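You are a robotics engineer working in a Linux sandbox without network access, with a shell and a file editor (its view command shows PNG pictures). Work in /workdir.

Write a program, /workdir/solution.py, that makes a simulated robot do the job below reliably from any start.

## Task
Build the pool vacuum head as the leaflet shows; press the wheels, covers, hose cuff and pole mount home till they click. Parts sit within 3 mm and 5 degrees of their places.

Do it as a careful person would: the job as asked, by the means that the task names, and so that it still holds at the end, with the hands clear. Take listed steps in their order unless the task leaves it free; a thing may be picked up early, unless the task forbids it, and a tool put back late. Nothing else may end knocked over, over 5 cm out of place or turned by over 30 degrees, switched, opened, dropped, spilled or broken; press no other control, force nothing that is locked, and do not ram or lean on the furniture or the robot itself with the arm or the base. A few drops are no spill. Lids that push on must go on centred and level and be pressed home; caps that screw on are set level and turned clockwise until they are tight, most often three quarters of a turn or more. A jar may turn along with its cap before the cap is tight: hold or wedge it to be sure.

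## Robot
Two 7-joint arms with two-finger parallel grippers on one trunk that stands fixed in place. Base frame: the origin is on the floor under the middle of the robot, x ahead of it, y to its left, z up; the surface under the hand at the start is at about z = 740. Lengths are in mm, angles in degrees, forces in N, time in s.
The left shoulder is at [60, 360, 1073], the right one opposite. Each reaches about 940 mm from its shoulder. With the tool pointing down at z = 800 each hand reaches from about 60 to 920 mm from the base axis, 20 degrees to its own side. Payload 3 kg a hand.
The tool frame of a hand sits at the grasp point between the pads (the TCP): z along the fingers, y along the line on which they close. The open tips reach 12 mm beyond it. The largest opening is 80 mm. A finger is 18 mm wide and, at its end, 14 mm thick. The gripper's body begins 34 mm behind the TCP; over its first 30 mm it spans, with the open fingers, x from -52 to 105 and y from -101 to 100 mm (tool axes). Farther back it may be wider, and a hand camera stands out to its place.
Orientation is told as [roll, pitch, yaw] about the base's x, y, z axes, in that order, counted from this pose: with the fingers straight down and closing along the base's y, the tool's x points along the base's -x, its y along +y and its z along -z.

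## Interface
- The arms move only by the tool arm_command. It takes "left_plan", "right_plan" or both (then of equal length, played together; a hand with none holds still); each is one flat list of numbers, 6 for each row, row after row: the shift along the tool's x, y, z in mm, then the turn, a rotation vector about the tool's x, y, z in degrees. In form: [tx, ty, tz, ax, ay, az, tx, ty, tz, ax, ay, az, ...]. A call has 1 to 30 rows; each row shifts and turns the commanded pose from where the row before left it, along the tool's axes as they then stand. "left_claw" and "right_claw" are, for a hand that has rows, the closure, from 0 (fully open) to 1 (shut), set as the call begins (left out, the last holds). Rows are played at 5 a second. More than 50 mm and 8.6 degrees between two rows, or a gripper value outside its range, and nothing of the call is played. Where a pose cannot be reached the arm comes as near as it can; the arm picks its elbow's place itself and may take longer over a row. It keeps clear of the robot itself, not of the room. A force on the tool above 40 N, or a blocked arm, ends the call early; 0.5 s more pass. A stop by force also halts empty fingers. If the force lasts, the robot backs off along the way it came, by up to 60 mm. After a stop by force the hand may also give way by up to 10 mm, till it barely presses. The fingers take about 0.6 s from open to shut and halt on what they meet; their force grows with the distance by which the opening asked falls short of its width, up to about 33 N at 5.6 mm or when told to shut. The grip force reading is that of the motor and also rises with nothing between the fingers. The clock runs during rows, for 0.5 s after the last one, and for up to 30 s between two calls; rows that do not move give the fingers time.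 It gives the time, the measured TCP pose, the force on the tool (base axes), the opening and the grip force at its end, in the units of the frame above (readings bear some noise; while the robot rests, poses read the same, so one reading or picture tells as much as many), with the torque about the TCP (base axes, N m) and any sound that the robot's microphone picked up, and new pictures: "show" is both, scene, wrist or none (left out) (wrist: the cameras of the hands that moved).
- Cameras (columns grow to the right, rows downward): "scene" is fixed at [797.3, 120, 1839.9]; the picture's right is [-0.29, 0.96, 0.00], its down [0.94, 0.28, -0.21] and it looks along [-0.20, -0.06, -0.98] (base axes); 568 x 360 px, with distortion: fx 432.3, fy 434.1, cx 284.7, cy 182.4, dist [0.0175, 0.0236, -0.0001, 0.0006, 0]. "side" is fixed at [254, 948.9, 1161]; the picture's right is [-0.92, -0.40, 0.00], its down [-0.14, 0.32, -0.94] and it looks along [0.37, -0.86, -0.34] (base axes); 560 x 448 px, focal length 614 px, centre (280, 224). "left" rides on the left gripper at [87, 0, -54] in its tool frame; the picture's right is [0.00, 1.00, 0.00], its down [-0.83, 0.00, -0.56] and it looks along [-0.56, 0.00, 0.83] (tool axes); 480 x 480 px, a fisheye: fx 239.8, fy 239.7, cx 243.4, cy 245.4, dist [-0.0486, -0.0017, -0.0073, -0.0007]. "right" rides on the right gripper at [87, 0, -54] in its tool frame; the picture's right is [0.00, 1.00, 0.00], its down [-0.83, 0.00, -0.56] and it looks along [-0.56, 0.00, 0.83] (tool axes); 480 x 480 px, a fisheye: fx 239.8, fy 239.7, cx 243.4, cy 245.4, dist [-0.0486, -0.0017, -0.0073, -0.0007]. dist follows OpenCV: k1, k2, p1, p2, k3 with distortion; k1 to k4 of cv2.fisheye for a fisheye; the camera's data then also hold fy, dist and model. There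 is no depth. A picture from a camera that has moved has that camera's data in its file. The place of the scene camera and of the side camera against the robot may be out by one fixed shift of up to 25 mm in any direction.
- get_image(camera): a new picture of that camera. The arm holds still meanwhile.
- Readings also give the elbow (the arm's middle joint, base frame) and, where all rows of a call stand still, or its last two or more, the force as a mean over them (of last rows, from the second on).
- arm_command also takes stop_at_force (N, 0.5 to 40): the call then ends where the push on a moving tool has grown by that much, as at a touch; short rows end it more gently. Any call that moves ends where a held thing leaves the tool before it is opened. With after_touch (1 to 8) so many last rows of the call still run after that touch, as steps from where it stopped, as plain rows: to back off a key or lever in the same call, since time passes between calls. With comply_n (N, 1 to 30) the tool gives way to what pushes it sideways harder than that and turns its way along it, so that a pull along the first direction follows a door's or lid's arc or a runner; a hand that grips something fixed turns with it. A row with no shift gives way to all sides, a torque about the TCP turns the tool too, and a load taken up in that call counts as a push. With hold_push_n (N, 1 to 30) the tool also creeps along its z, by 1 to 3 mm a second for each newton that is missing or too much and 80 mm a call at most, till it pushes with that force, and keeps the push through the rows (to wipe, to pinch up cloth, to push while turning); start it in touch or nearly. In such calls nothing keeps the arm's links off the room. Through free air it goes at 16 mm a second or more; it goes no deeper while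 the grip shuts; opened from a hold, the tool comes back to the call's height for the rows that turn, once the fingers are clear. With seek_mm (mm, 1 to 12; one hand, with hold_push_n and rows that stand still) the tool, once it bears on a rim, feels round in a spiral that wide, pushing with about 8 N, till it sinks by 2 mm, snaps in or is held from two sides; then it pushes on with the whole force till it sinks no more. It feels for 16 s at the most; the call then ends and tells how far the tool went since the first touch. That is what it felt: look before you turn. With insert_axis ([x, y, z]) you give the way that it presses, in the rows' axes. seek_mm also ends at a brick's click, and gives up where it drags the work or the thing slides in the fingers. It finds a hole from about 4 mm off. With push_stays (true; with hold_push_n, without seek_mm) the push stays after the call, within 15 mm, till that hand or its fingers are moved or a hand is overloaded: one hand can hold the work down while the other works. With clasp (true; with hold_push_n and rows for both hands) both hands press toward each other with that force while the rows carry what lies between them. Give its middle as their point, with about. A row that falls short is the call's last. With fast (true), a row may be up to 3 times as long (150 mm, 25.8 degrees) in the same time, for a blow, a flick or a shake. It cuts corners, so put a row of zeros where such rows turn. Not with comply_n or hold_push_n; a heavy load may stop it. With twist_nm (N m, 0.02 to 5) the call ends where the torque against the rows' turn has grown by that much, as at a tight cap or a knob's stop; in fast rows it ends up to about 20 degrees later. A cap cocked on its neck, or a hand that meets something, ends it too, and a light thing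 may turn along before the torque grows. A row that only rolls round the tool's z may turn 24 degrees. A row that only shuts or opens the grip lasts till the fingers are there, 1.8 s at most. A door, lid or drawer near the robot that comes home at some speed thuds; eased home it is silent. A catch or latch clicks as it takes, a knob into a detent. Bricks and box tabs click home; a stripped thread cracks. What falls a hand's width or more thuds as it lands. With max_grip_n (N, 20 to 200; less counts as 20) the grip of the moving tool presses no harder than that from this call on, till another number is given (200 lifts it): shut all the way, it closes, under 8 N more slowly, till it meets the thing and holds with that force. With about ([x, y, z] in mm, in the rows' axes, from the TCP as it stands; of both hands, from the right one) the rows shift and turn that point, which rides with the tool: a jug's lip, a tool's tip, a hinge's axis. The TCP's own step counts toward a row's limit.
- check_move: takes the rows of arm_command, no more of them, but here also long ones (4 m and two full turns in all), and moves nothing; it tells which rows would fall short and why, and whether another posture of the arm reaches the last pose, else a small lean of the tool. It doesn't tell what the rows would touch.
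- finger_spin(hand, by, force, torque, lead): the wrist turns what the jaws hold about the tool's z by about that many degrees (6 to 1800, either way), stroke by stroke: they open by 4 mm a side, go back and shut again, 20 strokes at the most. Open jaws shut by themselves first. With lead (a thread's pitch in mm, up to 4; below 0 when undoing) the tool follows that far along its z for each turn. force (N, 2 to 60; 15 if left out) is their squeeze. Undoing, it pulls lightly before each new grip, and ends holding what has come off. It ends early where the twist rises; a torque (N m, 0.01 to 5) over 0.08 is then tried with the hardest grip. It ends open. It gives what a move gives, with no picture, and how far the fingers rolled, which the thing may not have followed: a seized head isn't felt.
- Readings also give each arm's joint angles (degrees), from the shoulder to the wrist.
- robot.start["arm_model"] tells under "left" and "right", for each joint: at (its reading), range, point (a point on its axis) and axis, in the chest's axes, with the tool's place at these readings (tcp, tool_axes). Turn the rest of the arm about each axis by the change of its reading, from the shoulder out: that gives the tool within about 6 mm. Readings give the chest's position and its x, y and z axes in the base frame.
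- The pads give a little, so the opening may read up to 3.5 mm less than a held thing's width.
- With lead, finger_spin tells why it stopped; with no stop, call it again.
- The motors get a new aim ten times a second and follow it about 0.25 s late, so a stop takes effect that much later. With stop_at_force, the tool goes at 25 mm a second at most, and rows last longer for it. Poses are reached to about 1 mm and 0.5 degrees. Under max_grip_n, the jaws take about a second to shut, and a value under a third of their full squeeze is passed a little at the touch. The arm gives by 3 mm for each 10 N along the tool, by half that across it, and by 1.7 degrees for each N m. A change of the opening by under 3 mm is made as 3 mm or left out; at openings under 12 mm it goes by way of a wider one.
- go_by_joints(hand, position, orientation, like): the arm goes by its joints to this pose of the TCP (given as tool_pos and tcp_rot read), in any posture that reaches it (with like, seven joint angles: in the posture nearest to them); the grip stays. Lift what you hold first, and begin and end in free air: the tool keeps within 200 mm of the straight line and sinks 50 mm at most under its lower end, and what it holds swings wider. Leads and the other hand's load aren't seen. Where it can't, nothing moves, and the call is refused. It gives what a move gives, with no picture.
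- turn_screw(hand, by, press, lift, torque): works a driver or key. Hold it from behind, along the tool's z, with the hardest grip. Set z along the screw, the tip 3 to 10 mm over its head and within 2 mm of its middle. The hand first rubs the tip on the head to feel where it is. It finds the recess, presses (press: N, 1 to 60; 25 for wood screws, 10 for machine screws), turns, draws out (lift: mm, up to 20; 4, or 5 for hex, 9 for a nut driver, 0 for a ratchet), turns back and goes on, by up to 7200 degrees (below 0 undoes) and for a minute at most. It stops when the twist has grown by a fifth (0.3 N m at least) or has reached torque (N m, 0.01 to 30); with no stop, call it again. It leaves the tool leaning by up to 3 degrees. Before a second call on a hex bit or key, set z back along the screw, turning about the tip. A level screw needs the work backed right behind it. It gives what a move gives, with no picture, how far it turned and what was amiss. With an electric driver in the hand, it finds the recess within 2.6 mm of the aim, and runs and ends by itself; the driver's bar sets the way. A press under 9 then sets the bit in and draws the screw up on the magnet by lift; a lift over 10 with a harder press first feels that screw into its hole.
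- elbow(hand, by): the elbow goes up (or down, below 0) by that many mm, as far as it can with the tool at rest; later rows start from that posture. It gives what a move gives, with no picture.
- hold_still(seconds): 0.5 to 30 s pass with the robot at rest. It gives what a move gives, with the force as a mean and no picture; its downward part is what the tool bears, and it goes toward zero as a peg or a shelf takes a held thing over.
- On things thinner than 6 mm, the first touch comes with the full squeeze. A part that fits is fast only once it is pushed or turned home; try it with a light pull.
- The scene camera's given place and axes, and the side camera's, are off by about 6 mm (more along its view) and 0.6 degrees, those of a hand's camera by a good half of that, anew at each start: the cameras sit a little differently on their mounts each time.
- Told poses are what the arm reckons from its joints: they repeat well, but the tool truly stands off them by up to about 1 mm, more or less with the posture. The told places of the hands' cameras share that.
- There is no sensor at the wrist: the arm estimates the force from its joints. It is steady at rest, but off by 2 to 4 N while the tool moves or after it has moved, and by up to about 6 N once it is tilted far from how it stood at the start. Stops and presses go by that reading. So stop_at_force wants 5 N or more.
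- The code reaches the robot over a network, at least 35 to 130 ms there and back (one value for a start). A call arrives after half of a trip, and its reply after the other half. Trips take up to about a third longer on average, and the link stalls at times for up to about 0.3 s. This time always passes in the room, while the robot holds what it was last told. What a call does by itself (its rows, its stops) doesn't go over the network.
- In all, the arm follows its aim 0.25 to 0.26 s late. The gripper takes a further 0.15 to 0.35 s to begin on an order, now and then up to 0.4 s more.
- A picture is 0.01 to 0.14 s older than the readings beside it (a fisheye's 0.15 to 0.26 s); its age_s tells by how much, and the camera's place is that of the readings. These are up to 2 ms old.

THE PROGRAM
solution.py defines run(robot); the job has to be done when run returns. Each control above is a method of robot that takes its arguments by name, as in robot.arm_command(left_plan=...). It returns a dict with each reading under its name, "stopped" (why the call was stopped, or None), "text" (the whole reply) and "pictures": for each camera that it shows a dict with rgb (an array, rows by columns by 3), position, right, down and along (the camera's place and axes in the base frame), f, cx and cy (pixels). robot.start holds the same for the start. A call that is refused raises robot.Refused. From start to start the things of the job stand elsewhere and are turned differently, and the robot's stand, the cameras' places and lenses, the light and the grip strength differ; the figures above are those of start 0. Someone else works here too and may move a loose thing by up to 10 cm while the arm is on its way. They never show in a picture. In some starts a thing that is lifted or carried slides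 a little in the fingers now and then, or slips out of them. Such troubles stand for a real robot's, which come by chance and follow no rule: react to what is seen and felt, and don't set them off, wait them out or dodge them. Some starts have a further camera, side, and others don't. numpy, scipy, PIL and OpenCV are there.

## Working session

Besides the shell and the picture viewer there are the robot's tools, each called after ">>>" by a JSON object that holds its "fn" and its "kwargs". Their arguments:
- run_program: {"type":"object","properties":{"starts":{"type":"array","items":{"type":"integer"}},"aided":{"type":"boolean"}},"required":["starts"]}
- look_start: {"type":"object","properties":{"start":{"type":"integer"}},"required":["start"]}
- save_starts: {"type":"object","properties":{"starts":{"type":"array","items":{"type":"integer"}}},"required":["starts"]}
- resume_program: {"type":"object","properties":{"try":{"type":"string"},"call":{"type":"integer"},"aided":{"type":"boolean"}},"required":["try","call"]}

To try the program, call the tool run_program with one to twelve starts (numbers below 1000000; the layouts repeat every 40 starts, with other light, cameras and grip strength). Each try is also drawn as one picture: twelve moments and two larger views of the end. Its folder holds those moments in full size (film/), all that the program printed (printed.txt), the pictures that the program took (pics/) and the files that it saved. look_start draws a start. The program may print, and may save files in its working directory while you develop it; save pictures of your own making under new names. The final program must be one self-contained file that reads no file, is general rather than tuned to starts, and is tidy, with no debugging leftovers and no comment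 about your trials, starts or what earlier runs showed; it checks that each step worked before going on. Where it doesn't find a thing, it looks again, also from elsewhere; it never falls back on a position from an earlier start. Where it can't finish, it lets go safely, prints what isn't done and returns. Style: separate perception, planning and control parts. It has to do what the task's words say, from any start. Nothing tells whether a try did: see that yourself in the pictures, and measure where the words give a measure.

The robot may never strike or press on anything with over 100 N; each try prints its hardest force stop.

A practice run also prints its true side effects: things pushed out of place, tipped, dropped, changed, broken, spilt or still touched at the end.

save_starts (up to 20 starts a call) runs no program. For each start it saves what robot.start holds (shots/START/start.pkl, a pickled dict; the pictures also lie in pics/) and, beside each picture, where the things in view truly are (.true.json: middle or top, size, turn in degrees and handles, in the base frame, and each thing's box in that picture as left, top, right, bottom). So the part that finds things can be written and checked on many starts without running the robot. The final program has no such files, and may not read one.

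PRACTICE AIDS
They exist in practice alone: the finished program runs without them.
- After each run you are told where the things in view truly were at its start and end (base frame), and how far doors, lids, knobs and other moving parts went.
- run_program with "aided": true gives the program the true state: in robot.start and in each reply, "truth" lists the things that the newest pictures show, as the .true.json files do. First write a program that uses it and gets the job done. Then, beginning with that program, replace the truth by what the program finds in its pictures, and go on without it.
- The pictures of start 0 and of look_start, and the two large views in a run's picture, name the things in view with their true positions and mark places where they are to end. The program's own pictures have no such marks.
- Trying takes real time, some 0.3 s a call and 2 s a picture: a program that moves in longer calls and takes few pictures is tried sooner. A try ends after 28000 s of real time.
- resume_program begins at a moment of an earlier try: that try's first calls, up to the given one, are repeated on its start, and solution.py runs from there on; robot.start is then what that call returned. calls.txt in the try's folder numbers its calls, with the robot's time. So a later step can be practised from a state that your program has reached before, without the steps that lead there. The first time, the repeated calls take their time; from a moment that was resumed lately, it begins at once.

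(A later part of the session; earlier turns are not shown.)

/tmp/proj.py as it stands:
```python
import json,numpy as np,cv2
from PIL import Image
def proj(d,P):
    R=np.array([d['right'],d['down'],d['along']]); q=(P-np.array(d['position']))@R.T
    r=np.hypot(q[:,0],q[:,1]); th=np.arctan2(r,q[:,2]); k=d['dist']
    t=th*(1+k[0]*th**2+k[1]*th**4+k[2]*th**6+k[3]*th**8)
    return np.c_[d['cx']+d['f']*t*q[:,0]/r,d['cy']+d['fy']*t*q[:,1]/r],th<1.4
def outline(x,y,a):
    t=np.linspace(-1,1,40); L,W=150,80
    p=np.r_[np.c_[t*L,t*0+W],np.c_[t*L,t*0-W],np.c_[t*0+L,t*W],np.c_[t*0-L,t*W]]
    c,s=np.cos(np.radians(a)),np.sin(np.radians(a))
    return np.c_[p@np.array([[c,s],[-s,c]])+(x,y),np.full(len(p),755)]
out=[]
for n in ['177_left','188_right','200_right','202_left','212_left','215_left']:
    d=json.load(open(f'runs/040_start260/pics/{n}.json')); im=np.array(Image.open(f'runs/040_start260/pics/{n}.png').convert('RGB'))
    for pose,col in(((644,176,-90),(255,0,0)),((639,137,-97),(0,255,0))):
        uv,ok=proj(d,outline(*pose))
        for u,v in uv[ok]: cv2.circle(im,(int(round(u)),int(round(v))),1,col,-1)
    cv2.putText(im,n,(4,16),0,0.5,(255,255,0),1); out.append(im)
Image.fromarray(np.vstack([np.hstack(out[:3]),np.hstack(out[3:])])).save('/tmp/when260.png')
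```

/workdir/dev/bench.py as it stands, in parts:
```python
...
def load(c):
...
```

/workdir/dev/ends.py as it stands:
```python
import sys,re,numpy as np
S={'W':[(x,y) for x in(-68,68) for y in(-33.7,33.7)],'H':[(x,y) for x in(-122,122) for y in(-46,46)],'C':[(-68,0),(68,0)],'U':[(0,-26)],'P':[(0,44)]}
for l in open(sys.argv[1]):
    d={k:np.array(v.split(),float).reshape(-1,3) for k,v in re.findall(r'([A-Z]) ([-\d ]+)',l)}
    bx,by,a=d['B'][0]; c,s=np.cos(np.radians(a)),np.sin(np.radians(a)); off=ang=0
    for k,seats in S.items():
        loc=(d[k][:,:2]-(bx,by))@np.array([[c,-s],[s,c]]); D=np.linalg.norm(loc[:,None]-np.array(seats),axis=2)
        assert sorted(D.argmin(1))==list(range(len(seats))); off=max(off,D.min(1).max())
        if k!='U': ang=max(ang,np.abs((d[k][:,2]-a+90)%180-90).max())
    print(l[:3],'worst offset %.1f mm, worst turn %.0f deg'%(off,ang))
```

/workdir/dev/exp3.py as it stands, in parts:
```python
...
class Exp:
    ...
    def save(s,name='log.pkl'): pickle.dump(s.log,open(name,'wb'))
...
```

View /workdir/runs/057_start314/film.png

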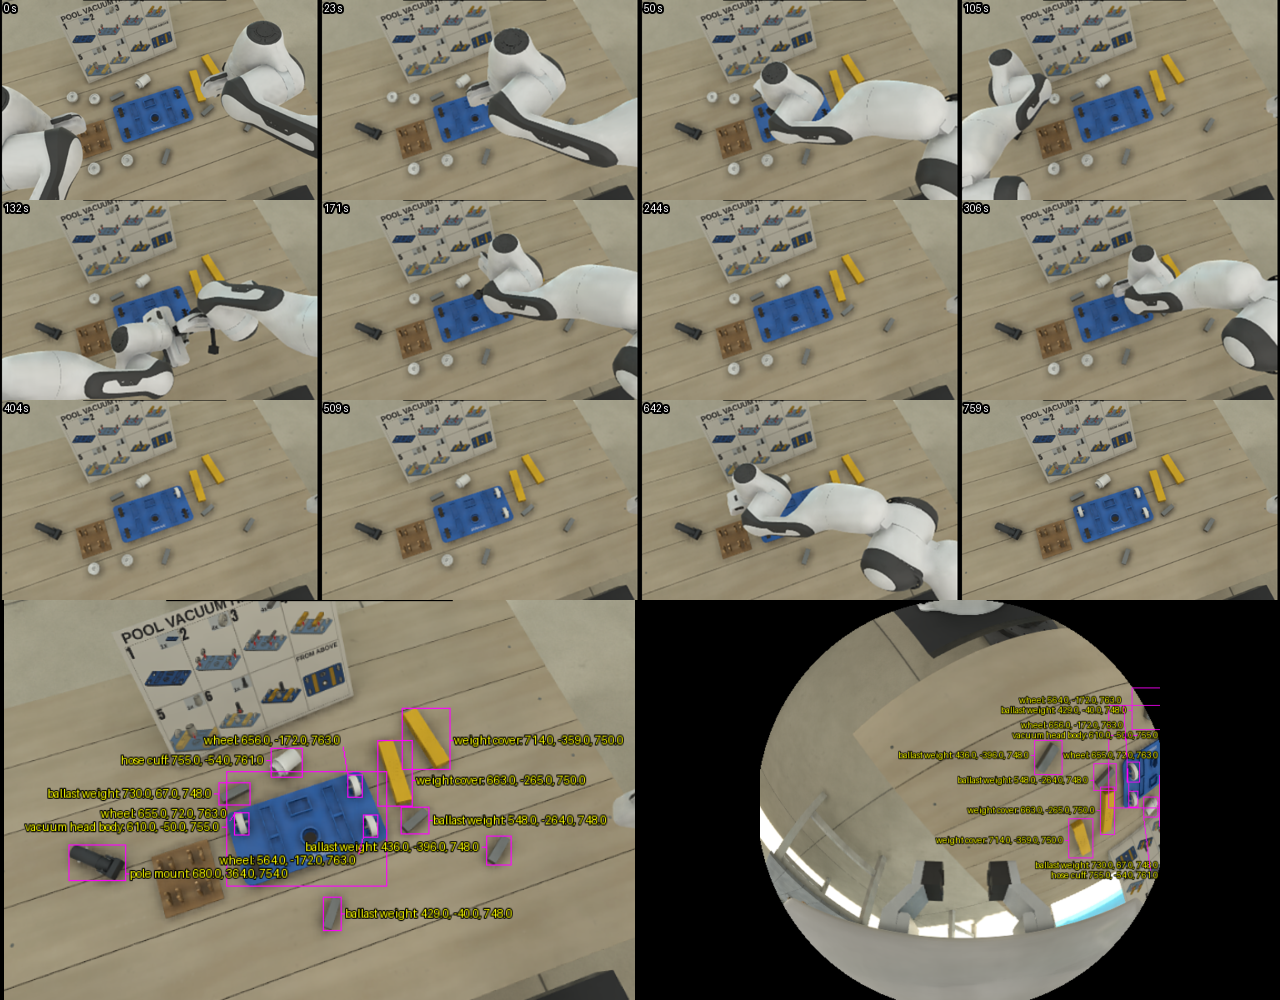

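```bash
cd /workdir; grep -nE "^BENCH|^[A-Z_]+ = .*BENCH" solution.py; sed -n '/^class Job/,/def inspect_weights/p' solution.py; sed -n '/def take_next/,/def pick(self, thing/p' solution.py
```

```text
201:BENCH = (200.0, 1040.0, -730.0, 730.0)  # where things are looked for: x from, to, y from, to
class Job:
    """Builds the vacuum head part by part, planning each step from how things stand."""

    SURVEY = [(350, 120), (530, 120), (730, 120), (730, 420), (530, 450), (350, 450)]
    MOST_STEPS = 30      # for one part
    MOST_SEARCHES = 4    # of the whole bench, for one thing

    def __init__(self, robot):
        self.scene = Scene()
        self.rig = Rig(robot, self.scene)
        self.headings = itertools.count(0, 137)

    def build(self):
        scene = self.scene
        if self.persist(self.take_stock, lambda: scene.among("loose")[2:], 3):
            for count in range(sum(len(kind.seats) for kind in LEAFLET_ORDER)):
                if not self.persist(self.advance, lambda: len(scene.among("seated")) > count and not scene.unlatched(),
                                    self.MOST_STEPS):
                    return

    def persist(self, step, done, most):
        """Repeats a step, whatever sets it back, till the aim is reached; tells whether it was."""
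        for _ in range(most):
            with noting_setbacks():
                step()
            if done():
                return True
        return False

    def advance(self):
        """Does the next step that brings the leaflet's next part nearer to its seat."""
        scene = self.scene
        if not self.rig.holds:
            if scene.body.state == "lost":
                self.look_for(scene.body)
            if scene.unlatched() and not scene.strays():
                return self.press(scene.unlatched()[0])
            return self.take_next()
        (hand, hold), = self.rig.holds.items()
        planner = PartPlanner(self.rig.arms, scene, hold.thing)
        hold.tries -= 1
        if hold.tries >= 0 and scene.body.state != "lost" and not scene.unlatched():
            direct = planner.insertion(hand, hold.grasp)
            handover = planner.handover(hand, hold.grasp) if direct.cost > planner.HANDOVER else Choice()
            if direct.cost <= min(handover.cost, planner.DETOUR + 10):
                return self.insert(hand, direct)
            if handover.cost <= planner.DETOUR + 10:
                return self.hand_over(hand, handover, planner)
        return self.set_down(hand)

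    def finish(self):
        """Lays down what is still held, clears the hands and says what is not done."""
        for hand in list(self.rig.holds):
            if not self.persist(lambda: self.set_down(hand), lambda: hand not in self.rig.holds, 3):
                with noting_setbacks():
                    self.let_go(hand)
        for hand in OTHER:
            with noting_setbacks():
                self.rig.park(hand)
        missing = [f"{len(self.scene.free_seats(kind))} x {kind.name}"
                   for kind in LEAFLET_ORDER if self.scene.free_seats(kind)]
        print("Not fitted: " + ", ".join(missing) + "." if missing else "The vacuum head is built.")

    # Looking

    def survey(self):
        """Views of the whole bench from above, for each hand."""
        views = {hand: [] for hand in OTHER}
        for hand in OTHER:
            for x, y in self.SURVEY:
                self.rig.travel(hand, shift(x, y if hand == "left" else -y, TABLE + 310) @ TOOL_DOWN)
                views[hand] += self.rig.look(hand)
        return views

    def view_of(self, target, height, heading, aside=87, hand=None):
        """A view of a place from above, with the nearer hand unless one is named."""
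        hand = hand or ("left" if target[1] > 0 else "right")
        arm, obstacles = self.rig.arms[hand], Obstacles(self.scene.besides())
        tool = next(viewpoints(arm, self.rig.boxes(hand), obstacles, target, height, heading, aside), None)
        if tool is None:
            raise Setback(f"the {hand} hand can't look there")
        self.rig.travel(hand, tool)
        return self.rig.look(hand)[0]

    def take_stock(self):
        """Finds the body and the leaflet, calibrates both cameras on the body, then finds the rest."""
        scene, views = self.scene, self.survey()
        scene.search(views["left"] + views["right"], families=("blue", "paper"))
        if scene.body.state == "lost":
            raise Setback("the body is not in sight")
        for hand in ("right", "left"):
            views[hand] += self.calibrate(hand, views[hand])
            for view in views[hand]:
                view.pose = view.told @ self.rig.mounts[hand]
        views = views["left"] + views["right"]
        scene.body.state = "lost"
        scene.search(views)
        scene.search(views, thorough=True)
        scene.orient_body(views)

    def calibrate(self, hand, far_views):
        """Finds a camera's mount from close views of the body, in which the body has to lie still."""
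        body = self.scene.body
        for _ in range(3):
            views = [self.view_of(body.pose[:3, 3], 150, heading, 37, hand) for heading in (-95, 0, 95)]
            for used in (views + best_views(far_views, body.pose, 2), views):
                mount, misfit = camera_mount(used, body.pose)
                if misfit < 3:
                    self.rig.mounts[hand] = mount
                    return views
            body.state = "lost"
            self.look_for(body)
        raise Setback(f"the {hand} camera's views don't agree")

    def look_for(self, thing):
        """Searches round a lost thing's last place from several sides, then the whole bench."""
        if thing.vain_searches == self.MOST_SEARCHES:
            raise Setback(f"a {thing.kind.name} is gone")
        views = []
        if thing.pose is not None:
            place = np.r_[np.clip(thing.pose[:2, 3], (300, -600), (850, 600)), TABLE]
            for height in (200, 150, 150):
                with suppress(Setback):
                    views.append(self.view_of(place, height, next(self.headings) % 240 - 120))
                    self.scene.review(views[-1])
                if len(views) > 1:
                    self.scene.search(views, around(place, 200), thorough=True)
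                if thing.state != "lost":
                    return
        views += sum(self.survey().values(), [])
        for other in self.scene.among("loose"):
            if other.kind.family == thing.kind.family and other not in self.scene.strays():
                other.state = "lost"
        self.scene.search(views)
        self.scene.search(views, thorough=True)
        if thing.state == "lost":
            thing.vain_searches += 1
            raise Setback(f"a {thing.kind.name} is nowhere to be seen")

    def inspect_weights(self):
    def take_next(self):
        """Picks up the leaflet's next part, once all of its kind are found and the body is ready for it."""
        scene = self.scene
        kind = scene.next_kind()
        for thing in scene.among("lost"):
            if thing.kind is kind and thing.state == "lost":
                with noting_setbacks():
                    self.look_for(thing)
                if thing.state == "seated":
                    return
        hiding = kind is COVER and any(thing.kind is COVER for thing in scene.strays())
        if kind is COVER and not hiding:
            self.inspect_weights()
        thing, choice = self.choose_part(kind)
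        self.pick(thing, choice)
        if hiding:  # it is laid aside, so that the weights can be seen first
            self.rig.holds[choice.hand].tries = 0

    def choose_part(self, kind):
        """The part of a kind to take next, and how; one that has fallen on the body goes first."""
        scene = self.scene
        plans = {thing: PartPlanner(self.rig.arms, scene, thing).pick(thing.pose)
                 for thing in scene.among("loose") if thing.kind is kind}
        thing = min(plans, key=lambda one: plans[one].cost - 100 * (one in scene.strays()), default=None)
        if thing is None or plans[thing].cost == np.inf:
            for thing in plans:
                thing.state = "lost"
            raise Setback(f"no {kind.name} can be taken")
        return thing, plans[thing]

    def pick(self, thing, choice):
```

```bash
cd /workdir; cat > /tmp/lost.py <<'E'
exec(open('/tmp/proj.py').read().split('def outline')[0])
import glob,os
P=np.array([[180.,-73,748]]); c=[]
for f in sorted(glob.glob('runs/057_start314/pics/*_[lr]*.json')):
    d=json.load(open(f)); uv,ok=proj(d,P); n=os.path.basename(f)[:-5]
    if ok[0] and np.hypot(*(uv[0]-240))<225 and uv[0,1]<330 and int(n[:3])>60: c.append((np.linalg.norm(P[0]-d['position']),n,uv[0]))
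c.sort(key=lambda e:e[0]); print([(round(a),n) for a,n,_ in c[:12]])
out=[]; seen=set()
for a,n,uv in c:
    if round(a/8) in seen: continue
    seen.add(round(a/8))
    im=np.array(Image.open(f'runs/057_start314/pics/{n}.png').convert('RGB')); cv2.circle(im,tuple(int(v) for v in uv),28,(255,0,0),1); cv2.putText(im,n,(4,16),0,0.5,(255,255,0),1); out.append(im)
    if len(out)==2: break
Image.fromarray(np.hstack(out)).save('/tmp/lost314.png')
E
python3 /tmp/lost.py; awk '$2>120 && $2<165' runs/057_start314/calls.txt | tr '\n' ';'
```

```text
[(368, '349_right'), (369, '116_right'), (369, '269_right'), (369, '193_right'), (412, '101_left'), (413, '256_left'), (413, '179_left'), (414, '336_left'), (418, '300_left'), (418, '303_left'), (541, '176_right')]
52 121.4 s go_by_joints;53 124.3 s go_by_joints;54 126.0 s arm_command;55 126.8 s arm_command;56 129.3 s arm_command;57 130.1 s arm_command;58 132.2 s arm_command;59 133.8 s arm_command;60 134.9 s arm_command;61 136.5 s arm_command;62 140.0 s arm_command;63 141.8 s go_by_joints;64 144.1 s go_by_joints;65 145.3 s go_by_joints;66 146.9 s go_by_joints;67 148.0 s go_by_joints;68 149.0 s go_by_joints;69 150.1 s go_by_joints;70 151.2 s go_by_joints;71 152.6 s go_by_joints;72 154.1 s hold_still;73 160.6 s go_by_joints;74 161.4 s arm_command;
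```

View /tmp/lost314.png

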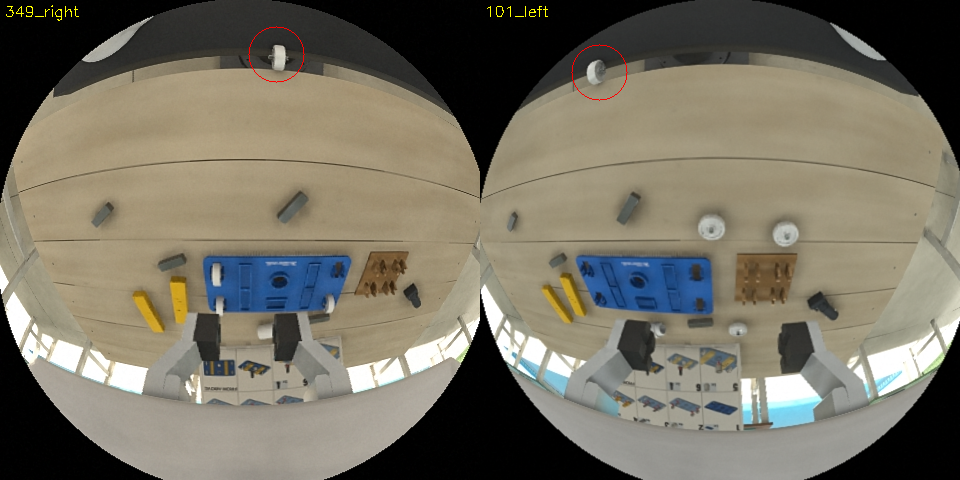

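```bash
cd /workdir; cat > /tmp/ends057.txt <<'E'
300 B 645 182 -89 W 611 115 91 610 250 -89 677 250 -89 680 114 91 H 692 61 90 689 305 91 600 60 -89 597 304 -89 C 646 114 91 644 250 -89 U 619 182 90 P 689 183 -89
301 B 680 14 89 W 712 -54 -91 647 84 89 645 -53 89 714 81 89 H 728 135 89 636 137 -91 632 -107 -91 724 -109 -91 C 681 82 89 679 -54 89 U 706 14 64 P 636 15 -91
304 B 559 130 178 W 492 165 179 490 98 178 628 161 178 626 95 178 H 680 81 178 439 180 178 683 173 -1 436 88 178 C 491 132 178 627 128 178 U 560 156 142 P 558 86 177
307 B 712 77 -96 W 752 140 84 685 149 -96 670 14 84 737 6 -96 H 680 203 84 744 -49 84 653 -39 -96 771 193 -97 C 719 144 84 704 9 -96 U 686 80 133 P 756 72 -97
311 B 654 92 84 W 680 21 84 695 155 -96 614 27 84 628 162 84 H 596 -25 84 620 218 84 687 -34 84 712 209 -96 C 661 159 84 647 24 -96 U 680 89 84 P 610 96 -96
318 B 484 -38 -176 W 413 -11 4 418 -78 5 553 -66 -176 548 1 4 H 602 17 -176 359 -2 -176 366 -93 -176 609 -75 -176 C 552 -33 4 416 -44 4 U 482 -12 68 P 487 -82 -175
322 B 605 123 -90 W 638 55 -90 571 54 -90 640 190 90 572 190 -90 H 651 1 90 559 1 -90 559 245 -90 651 245 90 C 605 55 -90 605 191 -90 U 579 123 113 P 649 123 -90
325 B 610 15 -90 W 576 -52 -89 575 83 -90 643 83 -90 643 -53 90 H 656 138 90 656 -106 90 564 -107 90 564 137 -90 C 610 83 90 610 -53 90 U 584 15 -64 P 654 16 90
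330 B 665 58 -91 W 696 -10 -91 701 125 89 633 126 -91 629 -8 89 H 616 -63 -91 708 -65 88 714 179 88 622 181 89 C 667 126 -91 663 -10 89 U 639 59 -90 P 709 57 89
E
python3 dev/ends.py /tmp/ends057.txt; md5sum solution.py
```

```text
300 worst offset 2.2 mm, worst turn 1 deg
301 worst offset 1.5 mm, worst turn 0 deg
304 worst offset 1.4 mm, worst turn 1 deg
307 worst offset 1.8 mm, worst turn 1 deg
311 worst offset 1.2 mm, worst turn 0 deg
318 worst offset 2.0 mm, worst turn 1 deg
322 worst offset 1.6 mm, worst turn 0 deg
325 worst offset 1.3 mm, worst turn 1 deg
330 worst offset 1.8 mm, worst turn 1 deg
5d8fd1483ffe367a7a8480014bd41b49  solution.py
```

>>> {"fn": "run_program", "kwargs": {"starts": [332,333,335,336,337,339,343,346,348,349], "aided": false}}

```text
start 332: the program ran to its end; ended at 1243 s after 559 calls; force stops 0; side effects: none; picture: runs/058_start332/film.png
truly, at the start (base frame, mm): vacuum head body middle [591.0, 53.0, 755.0], turned -90.0 degrees; ballast weight middle [565.0, -345.0, 748.0], turned 164.0 degrees; ballast weight middle [723.0, -99.0, 748.0], turned -145.0 degrees; ballast weight middle [390.0, -53.0, 748.0], turned -73.0 degrees; ballast weight middle [724.0, -15.0, 748.0], turned -102.0 degrees; wheel middle [590.0, 437.0, 754.0], turned -36.0 degrees; wheel middle [712.0, 410.0, 754.0], turned -114.0 degrees; wheel middle [858.0, 257.0, 754.0], turned -49.0 degrees; wheel middle [779.0, 336.0, 754.0], turned 57.0 degrees; weight cover middle [481.0, -201.0, 750.0], turned 159.0 degrees; weight cover middle [682.0, -310.0, 750.0], turned 46.0 degrees; hose cuff middle [425.0, 399.0, 761.0], turned -32.0 degrees; pole mount middle [819.0, 441.0, 754.0], turned -149.0 degrees; leaflet middle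 [887.0, -70.0, 873.0], turned -87.0 degrees; wheel holder middle [590.0, 305.0, 758.0], turned -90.0 degrees
truly, at the end (base frame, mm): vacuum head body middle [590.0, 54.0, 755.0], turned -90.0 degrees; ballast weight middle [624.0, -13.0, 761.0], turned -90.0 degrees; ballast weight middle [556.0, 123.0, 761.0], turned -90.0 degrees; ballast weight middle [556.0, -13.0, 761.0], turned -90.0 degrees; ballast weight middle [624.0, 122.0, 761.0], turned -90.0 degrees; wheel middle [637.0, -67.0, 763.0], turned -89.0 degrees; wheel middle [545.0, -68.0, 763.0], turned -90.0 degrees; wheel middle [544.0, 176.0, 763.0], turned -89.0 degrees; wheel middle [636.0, 177.0, 763.0], turned 91.0 degrees; weight cover middle [590.0, 122.0, 763.0], turned 90.0 degrees; weight cover middle [591.0, -14.0, 763.0], turned 90.0 degrees; hose cuff middle [564.0, 54.0, 783.0], turned 151.0 degrees; pole mount middle [634.0, 55.0, 803.0], turned 90.0 degrees; wheel holder middle [590.0, 305.0, 758.0], turned -90.0 degrees
Setback: the wheel is no longer where it was.
Setback: the wheel slipped out of the fingers.
Setback: the wheel slipped out of the fingers.
Setback: the wheel slipped out of the fingers.
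Setback: the wheel slipped out of the fingers.
The vacuum head is built.

start 333: the program ran to its end; ended at 1039 s after 475 calls; force stops 0; side effects: none; picture: runs/058_start333/film.png
truly, at the start (base frame, mm): vacuum head body middle [476.0, 97.0, 755.0], turned 91.0 degrees; ballast weight middle [710.0, 117.0, 748.0], turned -132.0 degrees; ballast weight middle [681.0, -7.0, 748.0], turned -149.0 degrees; ballast weight middle [809.0, 130.0, 748.0], turned 94.0 degrees; ballast weight middle [615.0, -32.0, 748.0], turned 3.0 degrees; wheel middle [687.0, 210.0, 754.0], turned 60.0 degrees; wheel middle [503.0, 366.0, 754.0], turned 129.0 degrees; wheel middle [572.0, 492.0, 754.0], turned 63.0 degrees; wheel middle [905.0, 456.0, 754.0], turned 173.0 degrees; weight cover middle [825.0, -207.0, 750.0], turned -41.0 degrees; weight cover middle [600.0, -330.0, 750.0], turned -79.0 degrees; hose cuff middle [774.0, -45.0, 761.0], turned 134.0 degrees; pole mount middle [713.0, 484.0, 754.0], turned 9.0 degrees; wheel holder middle [640.0, 355.0, 758.0], turned -90.0 degrees; leaflet middle [964.0, 133.0, 873.0], turned -92.0 degrees
truly, at the end (base frame, mm): vacuum head body middle [476.0, 99.0, 755.0], turned 91.0 degrees; ballast weight middle [509.0, 168.0, 761.0], turned 91.0 degrees; ballast weight middle [440.0, 167.0, 761.0], turned -89.0 degrees; ballast weight middle [444.0, 31.0, 761.0], turned 91.0 degrees; ballast weight middle [511.0, 32.0, 761.0], turned 91.0 degrees; wheel middle [433.0, -24.0, 763.0], turned -89.0 degrees; wheel middle [525.0, -22.0, 763.0], turned -89.0 degrees; wheel middle [520.0, 222.0, 763.0], turned -88.0 degrees; wheel middle [428.0, 220.0, 763.0], turned 92.0 degrees; weight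 cover middle [478.0, 31.0, 763.0], turned -89.0 degrees; weight cover middle [475.0, 167.0, 763.0], turned 91.0 degrees; hose cuff middle [502.0, 100.0, 783.0], turned -103.0 degrees; pole mount middle [432.0, 98.0, 803.0], turned -89.0 degrees
Setback: the wheel is no longer where it was.
Setback: the wheel is no longer where it was.
Setback: the wheel is no longer where it was.
Setback: the wheel is no longer where it was.
Setback: the way to the cover is not free.
The vacuum head is built.

start 335: the program ran to its end; ended at 990 s after 466 calls; force stops 0; side effects: none; picture: runs/058_start335/film.png
truly, at the start (base frame, mm): vacuum head body middle [510.0, 74.0, 755.0], turned 144.0 degrees; ballast weight middle [683.0, -170.0, 748.0], turned -86.0 degrees; ballast weight middle [719.0, -262.0, 748.0], turned -83.0 degrees; ballast weight middle [428.0, -134.0, 748.0], turned 160.0 degrees; ballast weight middle [617.0, -217.0, 748.0], turned 109.0 degrees; wheel middle [692.0, 292.0, 754.0], turned 51.0 degrees; wheel middle [771.0, 270.0, 754.0], turned -163.0 degrees; wheel middle [577.0, 471.0, 754.0], turned -156.0 degrees; wheel middle [748.0, 51.0, 754.0], turned -56.0 degrees; weight cover middle [594.0, -280.0, 750.0], turned -85.0 degrees; weight cover middle [414.0, -279.0, 750.0], turned -149.0 degrees; hose cuff middle [726.0, 162.0, 761.0], turned 94.0 degrees; pole mount middle [815.0, 464.0, 754.0], turned 11.0 degrees; wheel holder middle [590.0, 305.0, 758.0], turned -90.0 degrees; leaflet middle [941.0, 50.0, 873.0], turned -83.0 degrees
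truly, at the end (base frame, mm): vacuum head body middle [513.0, 70.0, 755.0], turned 144.0 degrees; ballast weight middle [438.0, 83.0, 761.0], turned -35.0 degrees; ballast weight middle [549.0, 4.0, 761.0], turned 145.0 degrees; ballast weight middle [478.0, 137.0, 761.0], turned 144.0 degrees; ballast weight middle [588.0, 59.0, 761.0], turned 145.0 degrees; wheel middle [586.0, -39.0, 763.0], turned 144.0 degrees; wheel middle [387.0, 103.0, 763.0], turned 145.0 degrees; wheel middle [639.0, 36.0, 763.0], turned 145.0 degrees; wheel middle [441.0, 178.0, 763.0], turned -36.0 degrees; weight cover middle [569.0, 30.0, 763.0], turned -36.0 degrees; weight cover middle [458.0, 109.0, 763.0], turned -36.0 degrees; hose cuff middle [528.0, 91.0, 783.0], turned -13.0 degrees; pole mount middle [488.0, 34.0, 803.0], turned 144.0 degrees; wheel holder middle [590.0, 305.0, 758.0], turned -90.0 degrees
Setback: the wheel slipped out of the fingers.
Setback: the hose cuff is no longer where it was.
The vacuum head is built.

start 336: the program ran to its end; ended at 1091 s after 517 calls; force stops 0; side effects: none; picture: runs/058_start336/film.png
truly, at the start (base frame, mm): vacuum head body middle [534.0, 194.0, 755.0], turned -162.0 degrees; ballast weight middle [622.0, -40.0, 748.0], turned 37.0 degrees; ballast weight middle [672.0, -154.0, 748.0], turned 141.0 degrees; ballast weight middle [769.0, 158.0, 748.0], turned -123.0 degrees; ballast weight middle [581.0, -152.0, 748.0], turned -147.0 degrees; wheel middle [841.0, 408.0, 754.0], turned -106.0 degrees; wheel middle [885.0, 489.0, 754.0], turned 18.0 degrees; wheel middle [797.0, 234.0, 754.0], turned -32.0 degrees; wheel middle [545.0, 361.0, 754.0], turned 163.0 degrees; weight cover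 middle [764.0, -272.0, 750.0], turned 0.0 degrees; weight cover middle [760.0, -111.0, 750.0], turned -175.0 degrees; hose cuff middle [855.0, 105.0, 761.0], turned -64.0 degrees; pole mount middle [682.0, 534.0, 754.0], turned -16.0 degrees; wheel holder middle [690.0, 405.0, 758.0], turned -90.0 degrees
truly, at the end (base frame, mm): vacuum head body middle [538.0, 195.0, 755.0], turned -162.0 degrees; ballast weight middle [613.0, 183.0, 761.0], turned 18.0 degrees; ballast weight middle [462.0, 206.0, 761.0], turned -162.0 degrees; ballast weight middle [592.0, 248.0, 761.0], turned -162.0 degrees; ballast weight middle [483.0, 142.0, 761.0], turned -162.0 degrees; wheel middle [408.0, 201.0, 763.0], turned -162.0 degrees; wheel middle [668.0, 188.0, 763.0], turned 18.0 degrees; wheel middle [640.0, 276.0, 763.0], turned 18.0 degrees; wheel middle [436.0, 113.0, 763.0], turned -162.0 degrees; weight cover middle [474.0, 174.0, 763.0], turned 18.0 degrees; weight cover middle [603.0, 216.0, 763.0], turned -162.0 degrees; hose cuff middle [530.0, 219.0, 783.0], turned 63.0 degrees; pole mount middle [552.0, 153.0, 803.0], turned -162.0 degrees
Setback: the wheel has slid in the fingers.
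Setback: the hose cuff is no longer where it was.
Setback: the pole mount slipped out of the fingers.
The vacuum head is built.

start 337: the program ran to its end; ended at 1015 s after 460 calls; force stops 0; side effects: none; picture: runs/058_start337/film.png
truly, at the start (base frame, mm): vacuum head body middle [651.0, 120.0, 755.0], turned -89.0 degrees; ballast weight middle [577.0, -295.0, 748.0], turned 137.0 degrees; ballast weight middle [632.0, -173.0, 748.0], turned 148.0 degrees; ballast weight middle [724.0, -81.0, 748.0], turned 150.0 degrees; ballast weight middle [537.0, -226.0, 748.0], turned 94.0 degrees; wheel middle [784.0, 329.0, 754.0], turned -180.0 degrees; wheel middle [482.0, 162.0, 754.0], turned 174.0 degrees; wheel middle [519.0, 304.0, 754.0], turned -124.0 degrees; wheel middle [781.0, 195.0, 754.0], turned -94.0 degrees; weight cover middle [490.0, 5.0, 750.0], turned 170.0 degrees; weight cover middle [744.0, -244.0, 750.0], turned 137.0 degrees; hose cuff middle [918.0, 364.0, 761.0], turned 100.0 degrees; pole mount middle [693.0, 499.0, 754.0], turned 34.0 degrees; wheel holder middle [640.0, 355.0, 758.0], turned -90.0 degrees
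truly, at the end (base frame, mm): vacuum head body middle [657.0, 113.0, 755.0], turned -88.0 degrees; ballast weight middle [693.0, 46.0, 761.0], turned -88.0 degrees; ballast weight middle [689.0, 182.0, 761.0], turned 92.0 degrees; ballast weight middle [622.0, 179.0, 761.0], turned -88.0 degrees; ballast weight middle [626.0, 43.0, 761.0], turned -88.0 degrees; wheel middle [708.0, -7.0, 763.0], turned 92.0 degrees; wheel middle [699.0, 237.0, 763.0], turned 93.0 degrees; wheel middle [616.0, -10.0, 763.0], turned 92.0 degrees; wheel middle [607.0, 233.0, 763.0], turned -88.0 degrees; weight cover middle [655.0, 181.0, 763.0], turned -88.0 degrees; weight cover middle [660.0, 45.0, 763.0], turned -88.0 degrees; hose cuff middle [631.0, 112.0, 783.0], turned 136.0 degrees; pole mount middle [701.0, 115.0, 803.0], turned -88.0 degrees
Setback: the wheel slipped out of the fingers.
Setback: the weight slipped out of the fingers.
The vacuum head is built.

start 339: the program ran to its end; ended at 944 s after 459 calls; force stops 0; side effects: none; picture: runs/058_start339/film.png
truly, at the start (base frame, mm): vacuum head body middle [578.0, -54.0, 755.0], turned 37.0 degrees; ballast weight middle [807.0, -112.0, 748.0], turned -164.0 degrees; ballast weight middle [670.0, -278.0, 748.0], turned -16.0 degrees; ballast weight middle [447.0, -295.0, 748.0], turned -5.0 degrees; ballast weight middle [754.0, -276.0, 748.0], turned 99.0 degrees; wheel middle [813.0, 98.0, 754.0], turned 17.0 degrees; wheel middle [810.0, 10.0, 754.0], turned -95.0 degrees; wheel middle [812.0, 300.0, 754.0], turned -178.0 degrees; wheel middle [524.0, 319.0, 754.0], turned 101.0 degrees; weight cover middle [749.0, -395.0, 750.0], turned -91.0 degrees; weight cover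 middle [474.0, -441.0, 750.0], turned 106.0 degrees; hose cuff middle [511.0, 204.0, 761.0], turned -166.0 degrees; pole mount middle [728.0, 334.0, 754.0], turned 5.0 degrees; wheel holder middle [640.0, 205.0, 758.0], turned -90.0 degrees
truly, at the end (base frame, mm): vacuum head body middle [575.0, -56.0, 755.0], turned 37.0 degrees; ballast weight middle [608.0, 13.0, 761.0], turned -143.0 degrees; ballast weight middle [649.0, -41.0, 761.0], turned 37.0 degrees; ballast weight middle [500.0, -69.0, 761.0], turned 37.0 degrees; ballast weight middle [541.0, -123.0, 761.0], turned 37.0 degrees; wheel middle [449.0, -93.0, 763.0], turned -142.0 degrees; wheel middle [644.0, 54.0, 763.0], turned -143.0 degrees; wheel middle [700.0, -19.0, 763.0], turned -143.0 degrees; wheel middle [505.0, -166.0, 763.0], turned 37.0 degrees; weight cover middle [520.0, -97.0, 763.0], turned 37.0 degrees; weight cover middle [629.0, -15.0, 763.0], turned -143.0 degrees; hose cuff middle [590.0, -77.0, 783.0], turned -9.0 degrees; pole mount middle [548.0, -21.0, 803.0], turned 37.0 degrees
Setback: the wheel is no longer where it was.
The vacuum head is built.

start 343: the program ran to its end; ended at 1484 s after 585 calls; force stops 0; side effects: none; picture: runs/058_start343/film.png
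truly, at the start (base frame, mm): vacuum head body middle [644.0, 123.0, 755.0], turned -91.0 degrees; ballast weight middle [512.0, 141.0, 748.0], turned -39.0 degrees; ballast weight middle [490.0, 6.0, 748.0], turned 140.0 degrees; ballast weight middle [505.0, -118.0, 748.0], turned 97.0 degrees; ballast weight middle [714.0, -92.0, 748.0], turned 152.0 degrees; wheel middle [640.0, 346.0, 764.0], turned 90.0 degrees; wheel middle [781.0, 287.0, 754.0], turned 123.0 degrees; wheel middle [869.0, 395.0, 754.0], turned 21.0 degrees; wheel middle [612.0, 481.0, 754.0], turned -103.0 degrees; weight cover middle [486.0, -210.0, 750.0], turned -75.0 degrees; weight cover middle [804.0, -283.0, 750.0], turned -2.0 degrees; hose cuff middle [436.0, 358.0, 761.0], turned -63.0 degrees; pole mount middle [784.0, 402.0, 754.0], turned -1.0 degrees; wheel holder middle [640.0, 355.0, 758.0], turned -90.0 degrees
truly, at the end (base frame, mm): vacuum head body middle [645.0, 122.0, 755.0], turned -92.0 degrees; ballast weight middle [681.0, 190.0, 761.0], turned -91.0 degrees; ballast weight middle [608.0, 55.0, 761.0], turned 88.0 degrees; ballast weight middle [676.0, 53.0, 761.0], turned 89.0 degrees; ballast weight middle [614.0, 191.0, 761.0], turned -92.0 degrees; wheel middle [687.0, -1.0, 763.0], turned -92.0 degrees; wheel middle [595.0, 1.0, 763.0], turned -92.0 degrees; wheel middle [602.0, 245.0, 763.0], turned 88.0 degrees; wheel middle [694.0, 243.0, 763.0], turned -92.0 degrees; weight cover middle [647.0, 190.0, 763.0], turned -92.0 degrees; weight cover middle [643.0, 54.0, 763.0], turned -92.0 degrees; hose cuff middle [619.0, 123.0, 783.0], turned 126.0 degrees; pole mount middle [689.0, 121.0, 803.0], turned 88.0 degrees
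Setback: the wheel can't be brought to its seat as it is.
Setback: the wheel is no longer where it was.
Setback: no wheel can be taken.
Setback: no wheel can be taken.
Setback: no wheel can be taken.
Setback: no wheel can be taken.
Setback: no wheel can be taken.
Setback: no wheel can be taken.
Setback: no wheel can be taken.
Setback: no wheel can be taken.
Setback: the weight slipped out of the fingers.
Setback: the weight slipped out of the fingers.
The vacuum head is built.

start 346: the program ran to its end; ended at 926 s after 440 calls; force stops 0; side effects: none; picture: runs/058_start346/film.png
truly, at the start (base frame, mm): vacuum head body middle [591.0, 27.0, 755.0], turned -92.0 degrees; ballast weight middle [714.0, -60.0, 748.0], turned 32.0 degrees; ballast weight middle [442.0, 76.0, 748.0], turned 132.0 degrees; ballast weight middle [478.0, -220.0, 748.0], turned 118.0 degrees; ballast weight middle [658.0, -177.0, 748.0], turned -42.0 degrees; wheel middle [351.0, 193.0, 754.0], turned 88.0 degrees; wheel middle [404.0, 303.0, 754.0], turned -20.0 degrees; wheel middle [700.0, 381.0, 754.0], turned -24.0 degrees; wheel middle [804.0, 359.0, 754.0], turned 13.0 degrees; weight cover middle [599.0, -294.0, 750.0], turned -74.0 degrees; weight cover middle [732.0, -407.0, 750.0], turned -87.0 degrees; hose cuff middle [731.0, 86.0, 761.0], turned -33.0 degrees; pole mount middle [594.0, 456.0, 754.0], turned -86.0 degrees; wheel holder middle [590.0, 305.0, 758.0], turned -90.0 degrees
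truly, at the end (base frame, mm): vacuum head body middle [593.0, 26.0, 755.0], turned -92.0 degrees; ballast weight middle [561.0, 95.0, 761.0], turned -92.0 degrees; ballast weight middle [629.0, 92.0, 761.0], turned -92.0 degrees; ballast weight middle [557.0, -41.0, 761.0], turned 89.0 degrees; ballast weight middle [625.0, -43.0, 761.0], turned 88.0 degrees; wheel middle [643.0, 146.0, 763.0], turned 89.0 degrees; wheel middle [551.0, 149.0, 763.0], turned 89.0 degrees; wheel middle [544.0, -95.0, 763.0], turned 89.0 degrees; wheel middle [636.0, -98.0, 763.0], turned 88.0 degrees; weight cover middle [591.0, -42.0, 763.0], turned 88.0 degrees; weight cover middle [595.0, 94.0, 763.0], turned -91.0 degrees; hose cuff middle [567.0, 26.0, 783.0], turned -43.0 degrees; pole mount middle [637.0, 24.0, 803.0], turned 89.0 degrees; wheel holder middle [590.0, 305.0, 758.0], turned -90.0 degrees
The vacuum head is built.

start 348: the program ran to its end; ended at 1217 s after 578 calls; force stops 0; side effects: none; picture: runs/058_start348/film.png
truly, at the start (base frame, mm): vacuum head body middle [710.0, 0.0, 755.0], turned -90.0 degrees; ballast weight middle [570.0, -82.0, 748.0], turned -141.0 degrees; ballast weight middle [648.0, -243.0, 748.0], turned 170.0 degrees; ballast weight middle [728.0, -250.0, 748.0], turned -163.0 degrees; ballast weight middle [837.0, -128.0, 748.0], turned -147.0 degrees; wheel middle [467.0, 201.0, 754.0], turned -160.0 degrees; wheel middle [809.0, 198.0, 754.0], turned 52.0 degrees; wheel middle [643.0, 389.0, 754.0], turned 63.0 degrees; wheel middle [587.0, 97.0, 754.0], turned 42.0 degrees; weight cover middle [553.0, -364.0, 750.0], turned -74.0 degrees; weight cover middle [733.0, -474.0, 750.0], turned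 62.0 degrees; hose cuff middle [912.0, 313.0, 761.0], turned 38.0 degrees; pole mount middle [456.0, 95.0, 754.0], turned 102.0 degrees; wheel holder middle [690.0, 255.0, 758.0], turned -90.0 degrees; leaflet middle [1020.0, -46.0, 873.0], turned -99.0 degrees
truly, at the end (base frame, mm): vacuum head body middle [712.0, -2.0, 755.0], turned -90.0 degrees; ballast weight middle [677.0, 66.0, 761.0], turned 90.0 degrees; ballast weight middle [678.0, -70.0, 761.0], turned 90.0 degrees; ballast weight middle [745.0, -69.0, 761.0], turned -90.0 degrees; ballast weight middle [745.0, 65.0, 761.0], turned -90.0 degrees; wheel middle [665.0, 120.0, 763.0], turned -90.0 degrees; wheel middle [666.0, -124.0, 763.0], turned -90.0 degrees; wheel middle [758.0, -124.0, 763.0], turned -89.0 degrees; wheel middle [757.0, 120.0, 763.0], turned 90.0 degrees; weight cover middle [712.0, -70.0, 763.0], turned -90.0 degrees; weight cover middle [712.0, 66.0, 763.0], turned -90.0 degrees; hose cuff middle [686.0, -2.0, 783.0], turned -8.0 degrees; pole mount middle [756.0, -2.0, 803.0], turned 91.0 degrees
Setback: the weight slipped out of the fingers.
Setback: the weight would not go in.
Setback: the weight slipped out of the fingers.
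The vacuum head is built.

start 349: the program ran to its end; ended at 1390 s after 631 calls; force stops 0; side effects: none; picture: runs/058_start349/film.png
truly, at the start (base frame, mm): vacuum head body middle [499.0, 117.0, 755.0], turned -15.0 degrees; ballast weight middle [544.0, -76.0, 748.0], turned 54.0 degrees; ballast weight middle [725.0, -348.0, 748.0], turned -159.0 degrees; ballast weight middle [718.0, 14.0, 748.0], turned -165.0 degrees; ballast weight middle [831.0, -213.0, 748.0], turned 48.0 degrees; wheel middle [607.0, 508.0, 754.0], turned -134.0 degrees; wheel middle [717.0, 128.0, 754.0], turned 140.0 degrees; wheel middle [375.0, 299.0, 754.0], turned 177.0 degrees; wheel middle [736.0, 376.0, 754.0], turned 166.0 degrees; weight cover middle [459.0, -268.0, 750.0], turned -33.0 degrees; weight cover middle [574.0, -247.0, 750.0], turned 14.0 degrees; hose cuff middle [743.0, 244.0, 761.0], turned -1.0 degrees; pole mount middle [911.0, 425.0, 754.0], turned 73.0 degrees; wheel holder middle [590.0, 355.0, 758.0], turned -90.0 degrees; leaflet middle [911.0, 85.0, 873.0], turned -97.0 degrees
truly, at the end (base frame, mm): vacuum head body middle [504.0, 120.0, 755.0], turned -15.0 degrees; ballast weight middle [430.0, 106.0, 761.0], turned 165.0 degrees; ballast weight middle [561.0, 71.0, 761.0], turned -15.0 degrees; ballast weight middle [579.0, 135.0, 761.0], turned 165.0 degrees; ballast weight middle [447.0, 170.0, 761.0], turned 165.0 degrees; wheel middle [634.0, 133.0, 763.0], turned 165.0 degrees; wheel middle [398.0, 196.0, 763.0], turned -15.0 degrees; wheel middle [375.0, 107.0, 763.0], turned 166.0 degrees; wheel middle [610.0, 44.0, 763.0], turned 165.0 degrees; weight cover middle [439.0, 138.0, 763.0],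 turned -15.0 degrees; weight cover middle [570.0, 103.0, 763.0], turned -15.0 degrees; hose cuff middle [498.0, 95.0, 783.0], turned 170.0 degrees; pole mount middle [516.0, 163.0, 803.0], turned -15.0 degrees; wheel holder middle [590.0, 355.0, 758.0], turned -90.0 degrees
Setback: the wheel slipped out of the fingers.
Setback: the wheel slipped out of the fingers.
Setback: the wheel slipped out of the fingers.
Setback: the weight slipped out of the fingers.
Setback: the weight slipped out of the fingers.
Setback: the pole mount would not go in.
Setback: the pole mount would not go in.
Setback: the pole mount would not go in.
The vacuum head is built.
```

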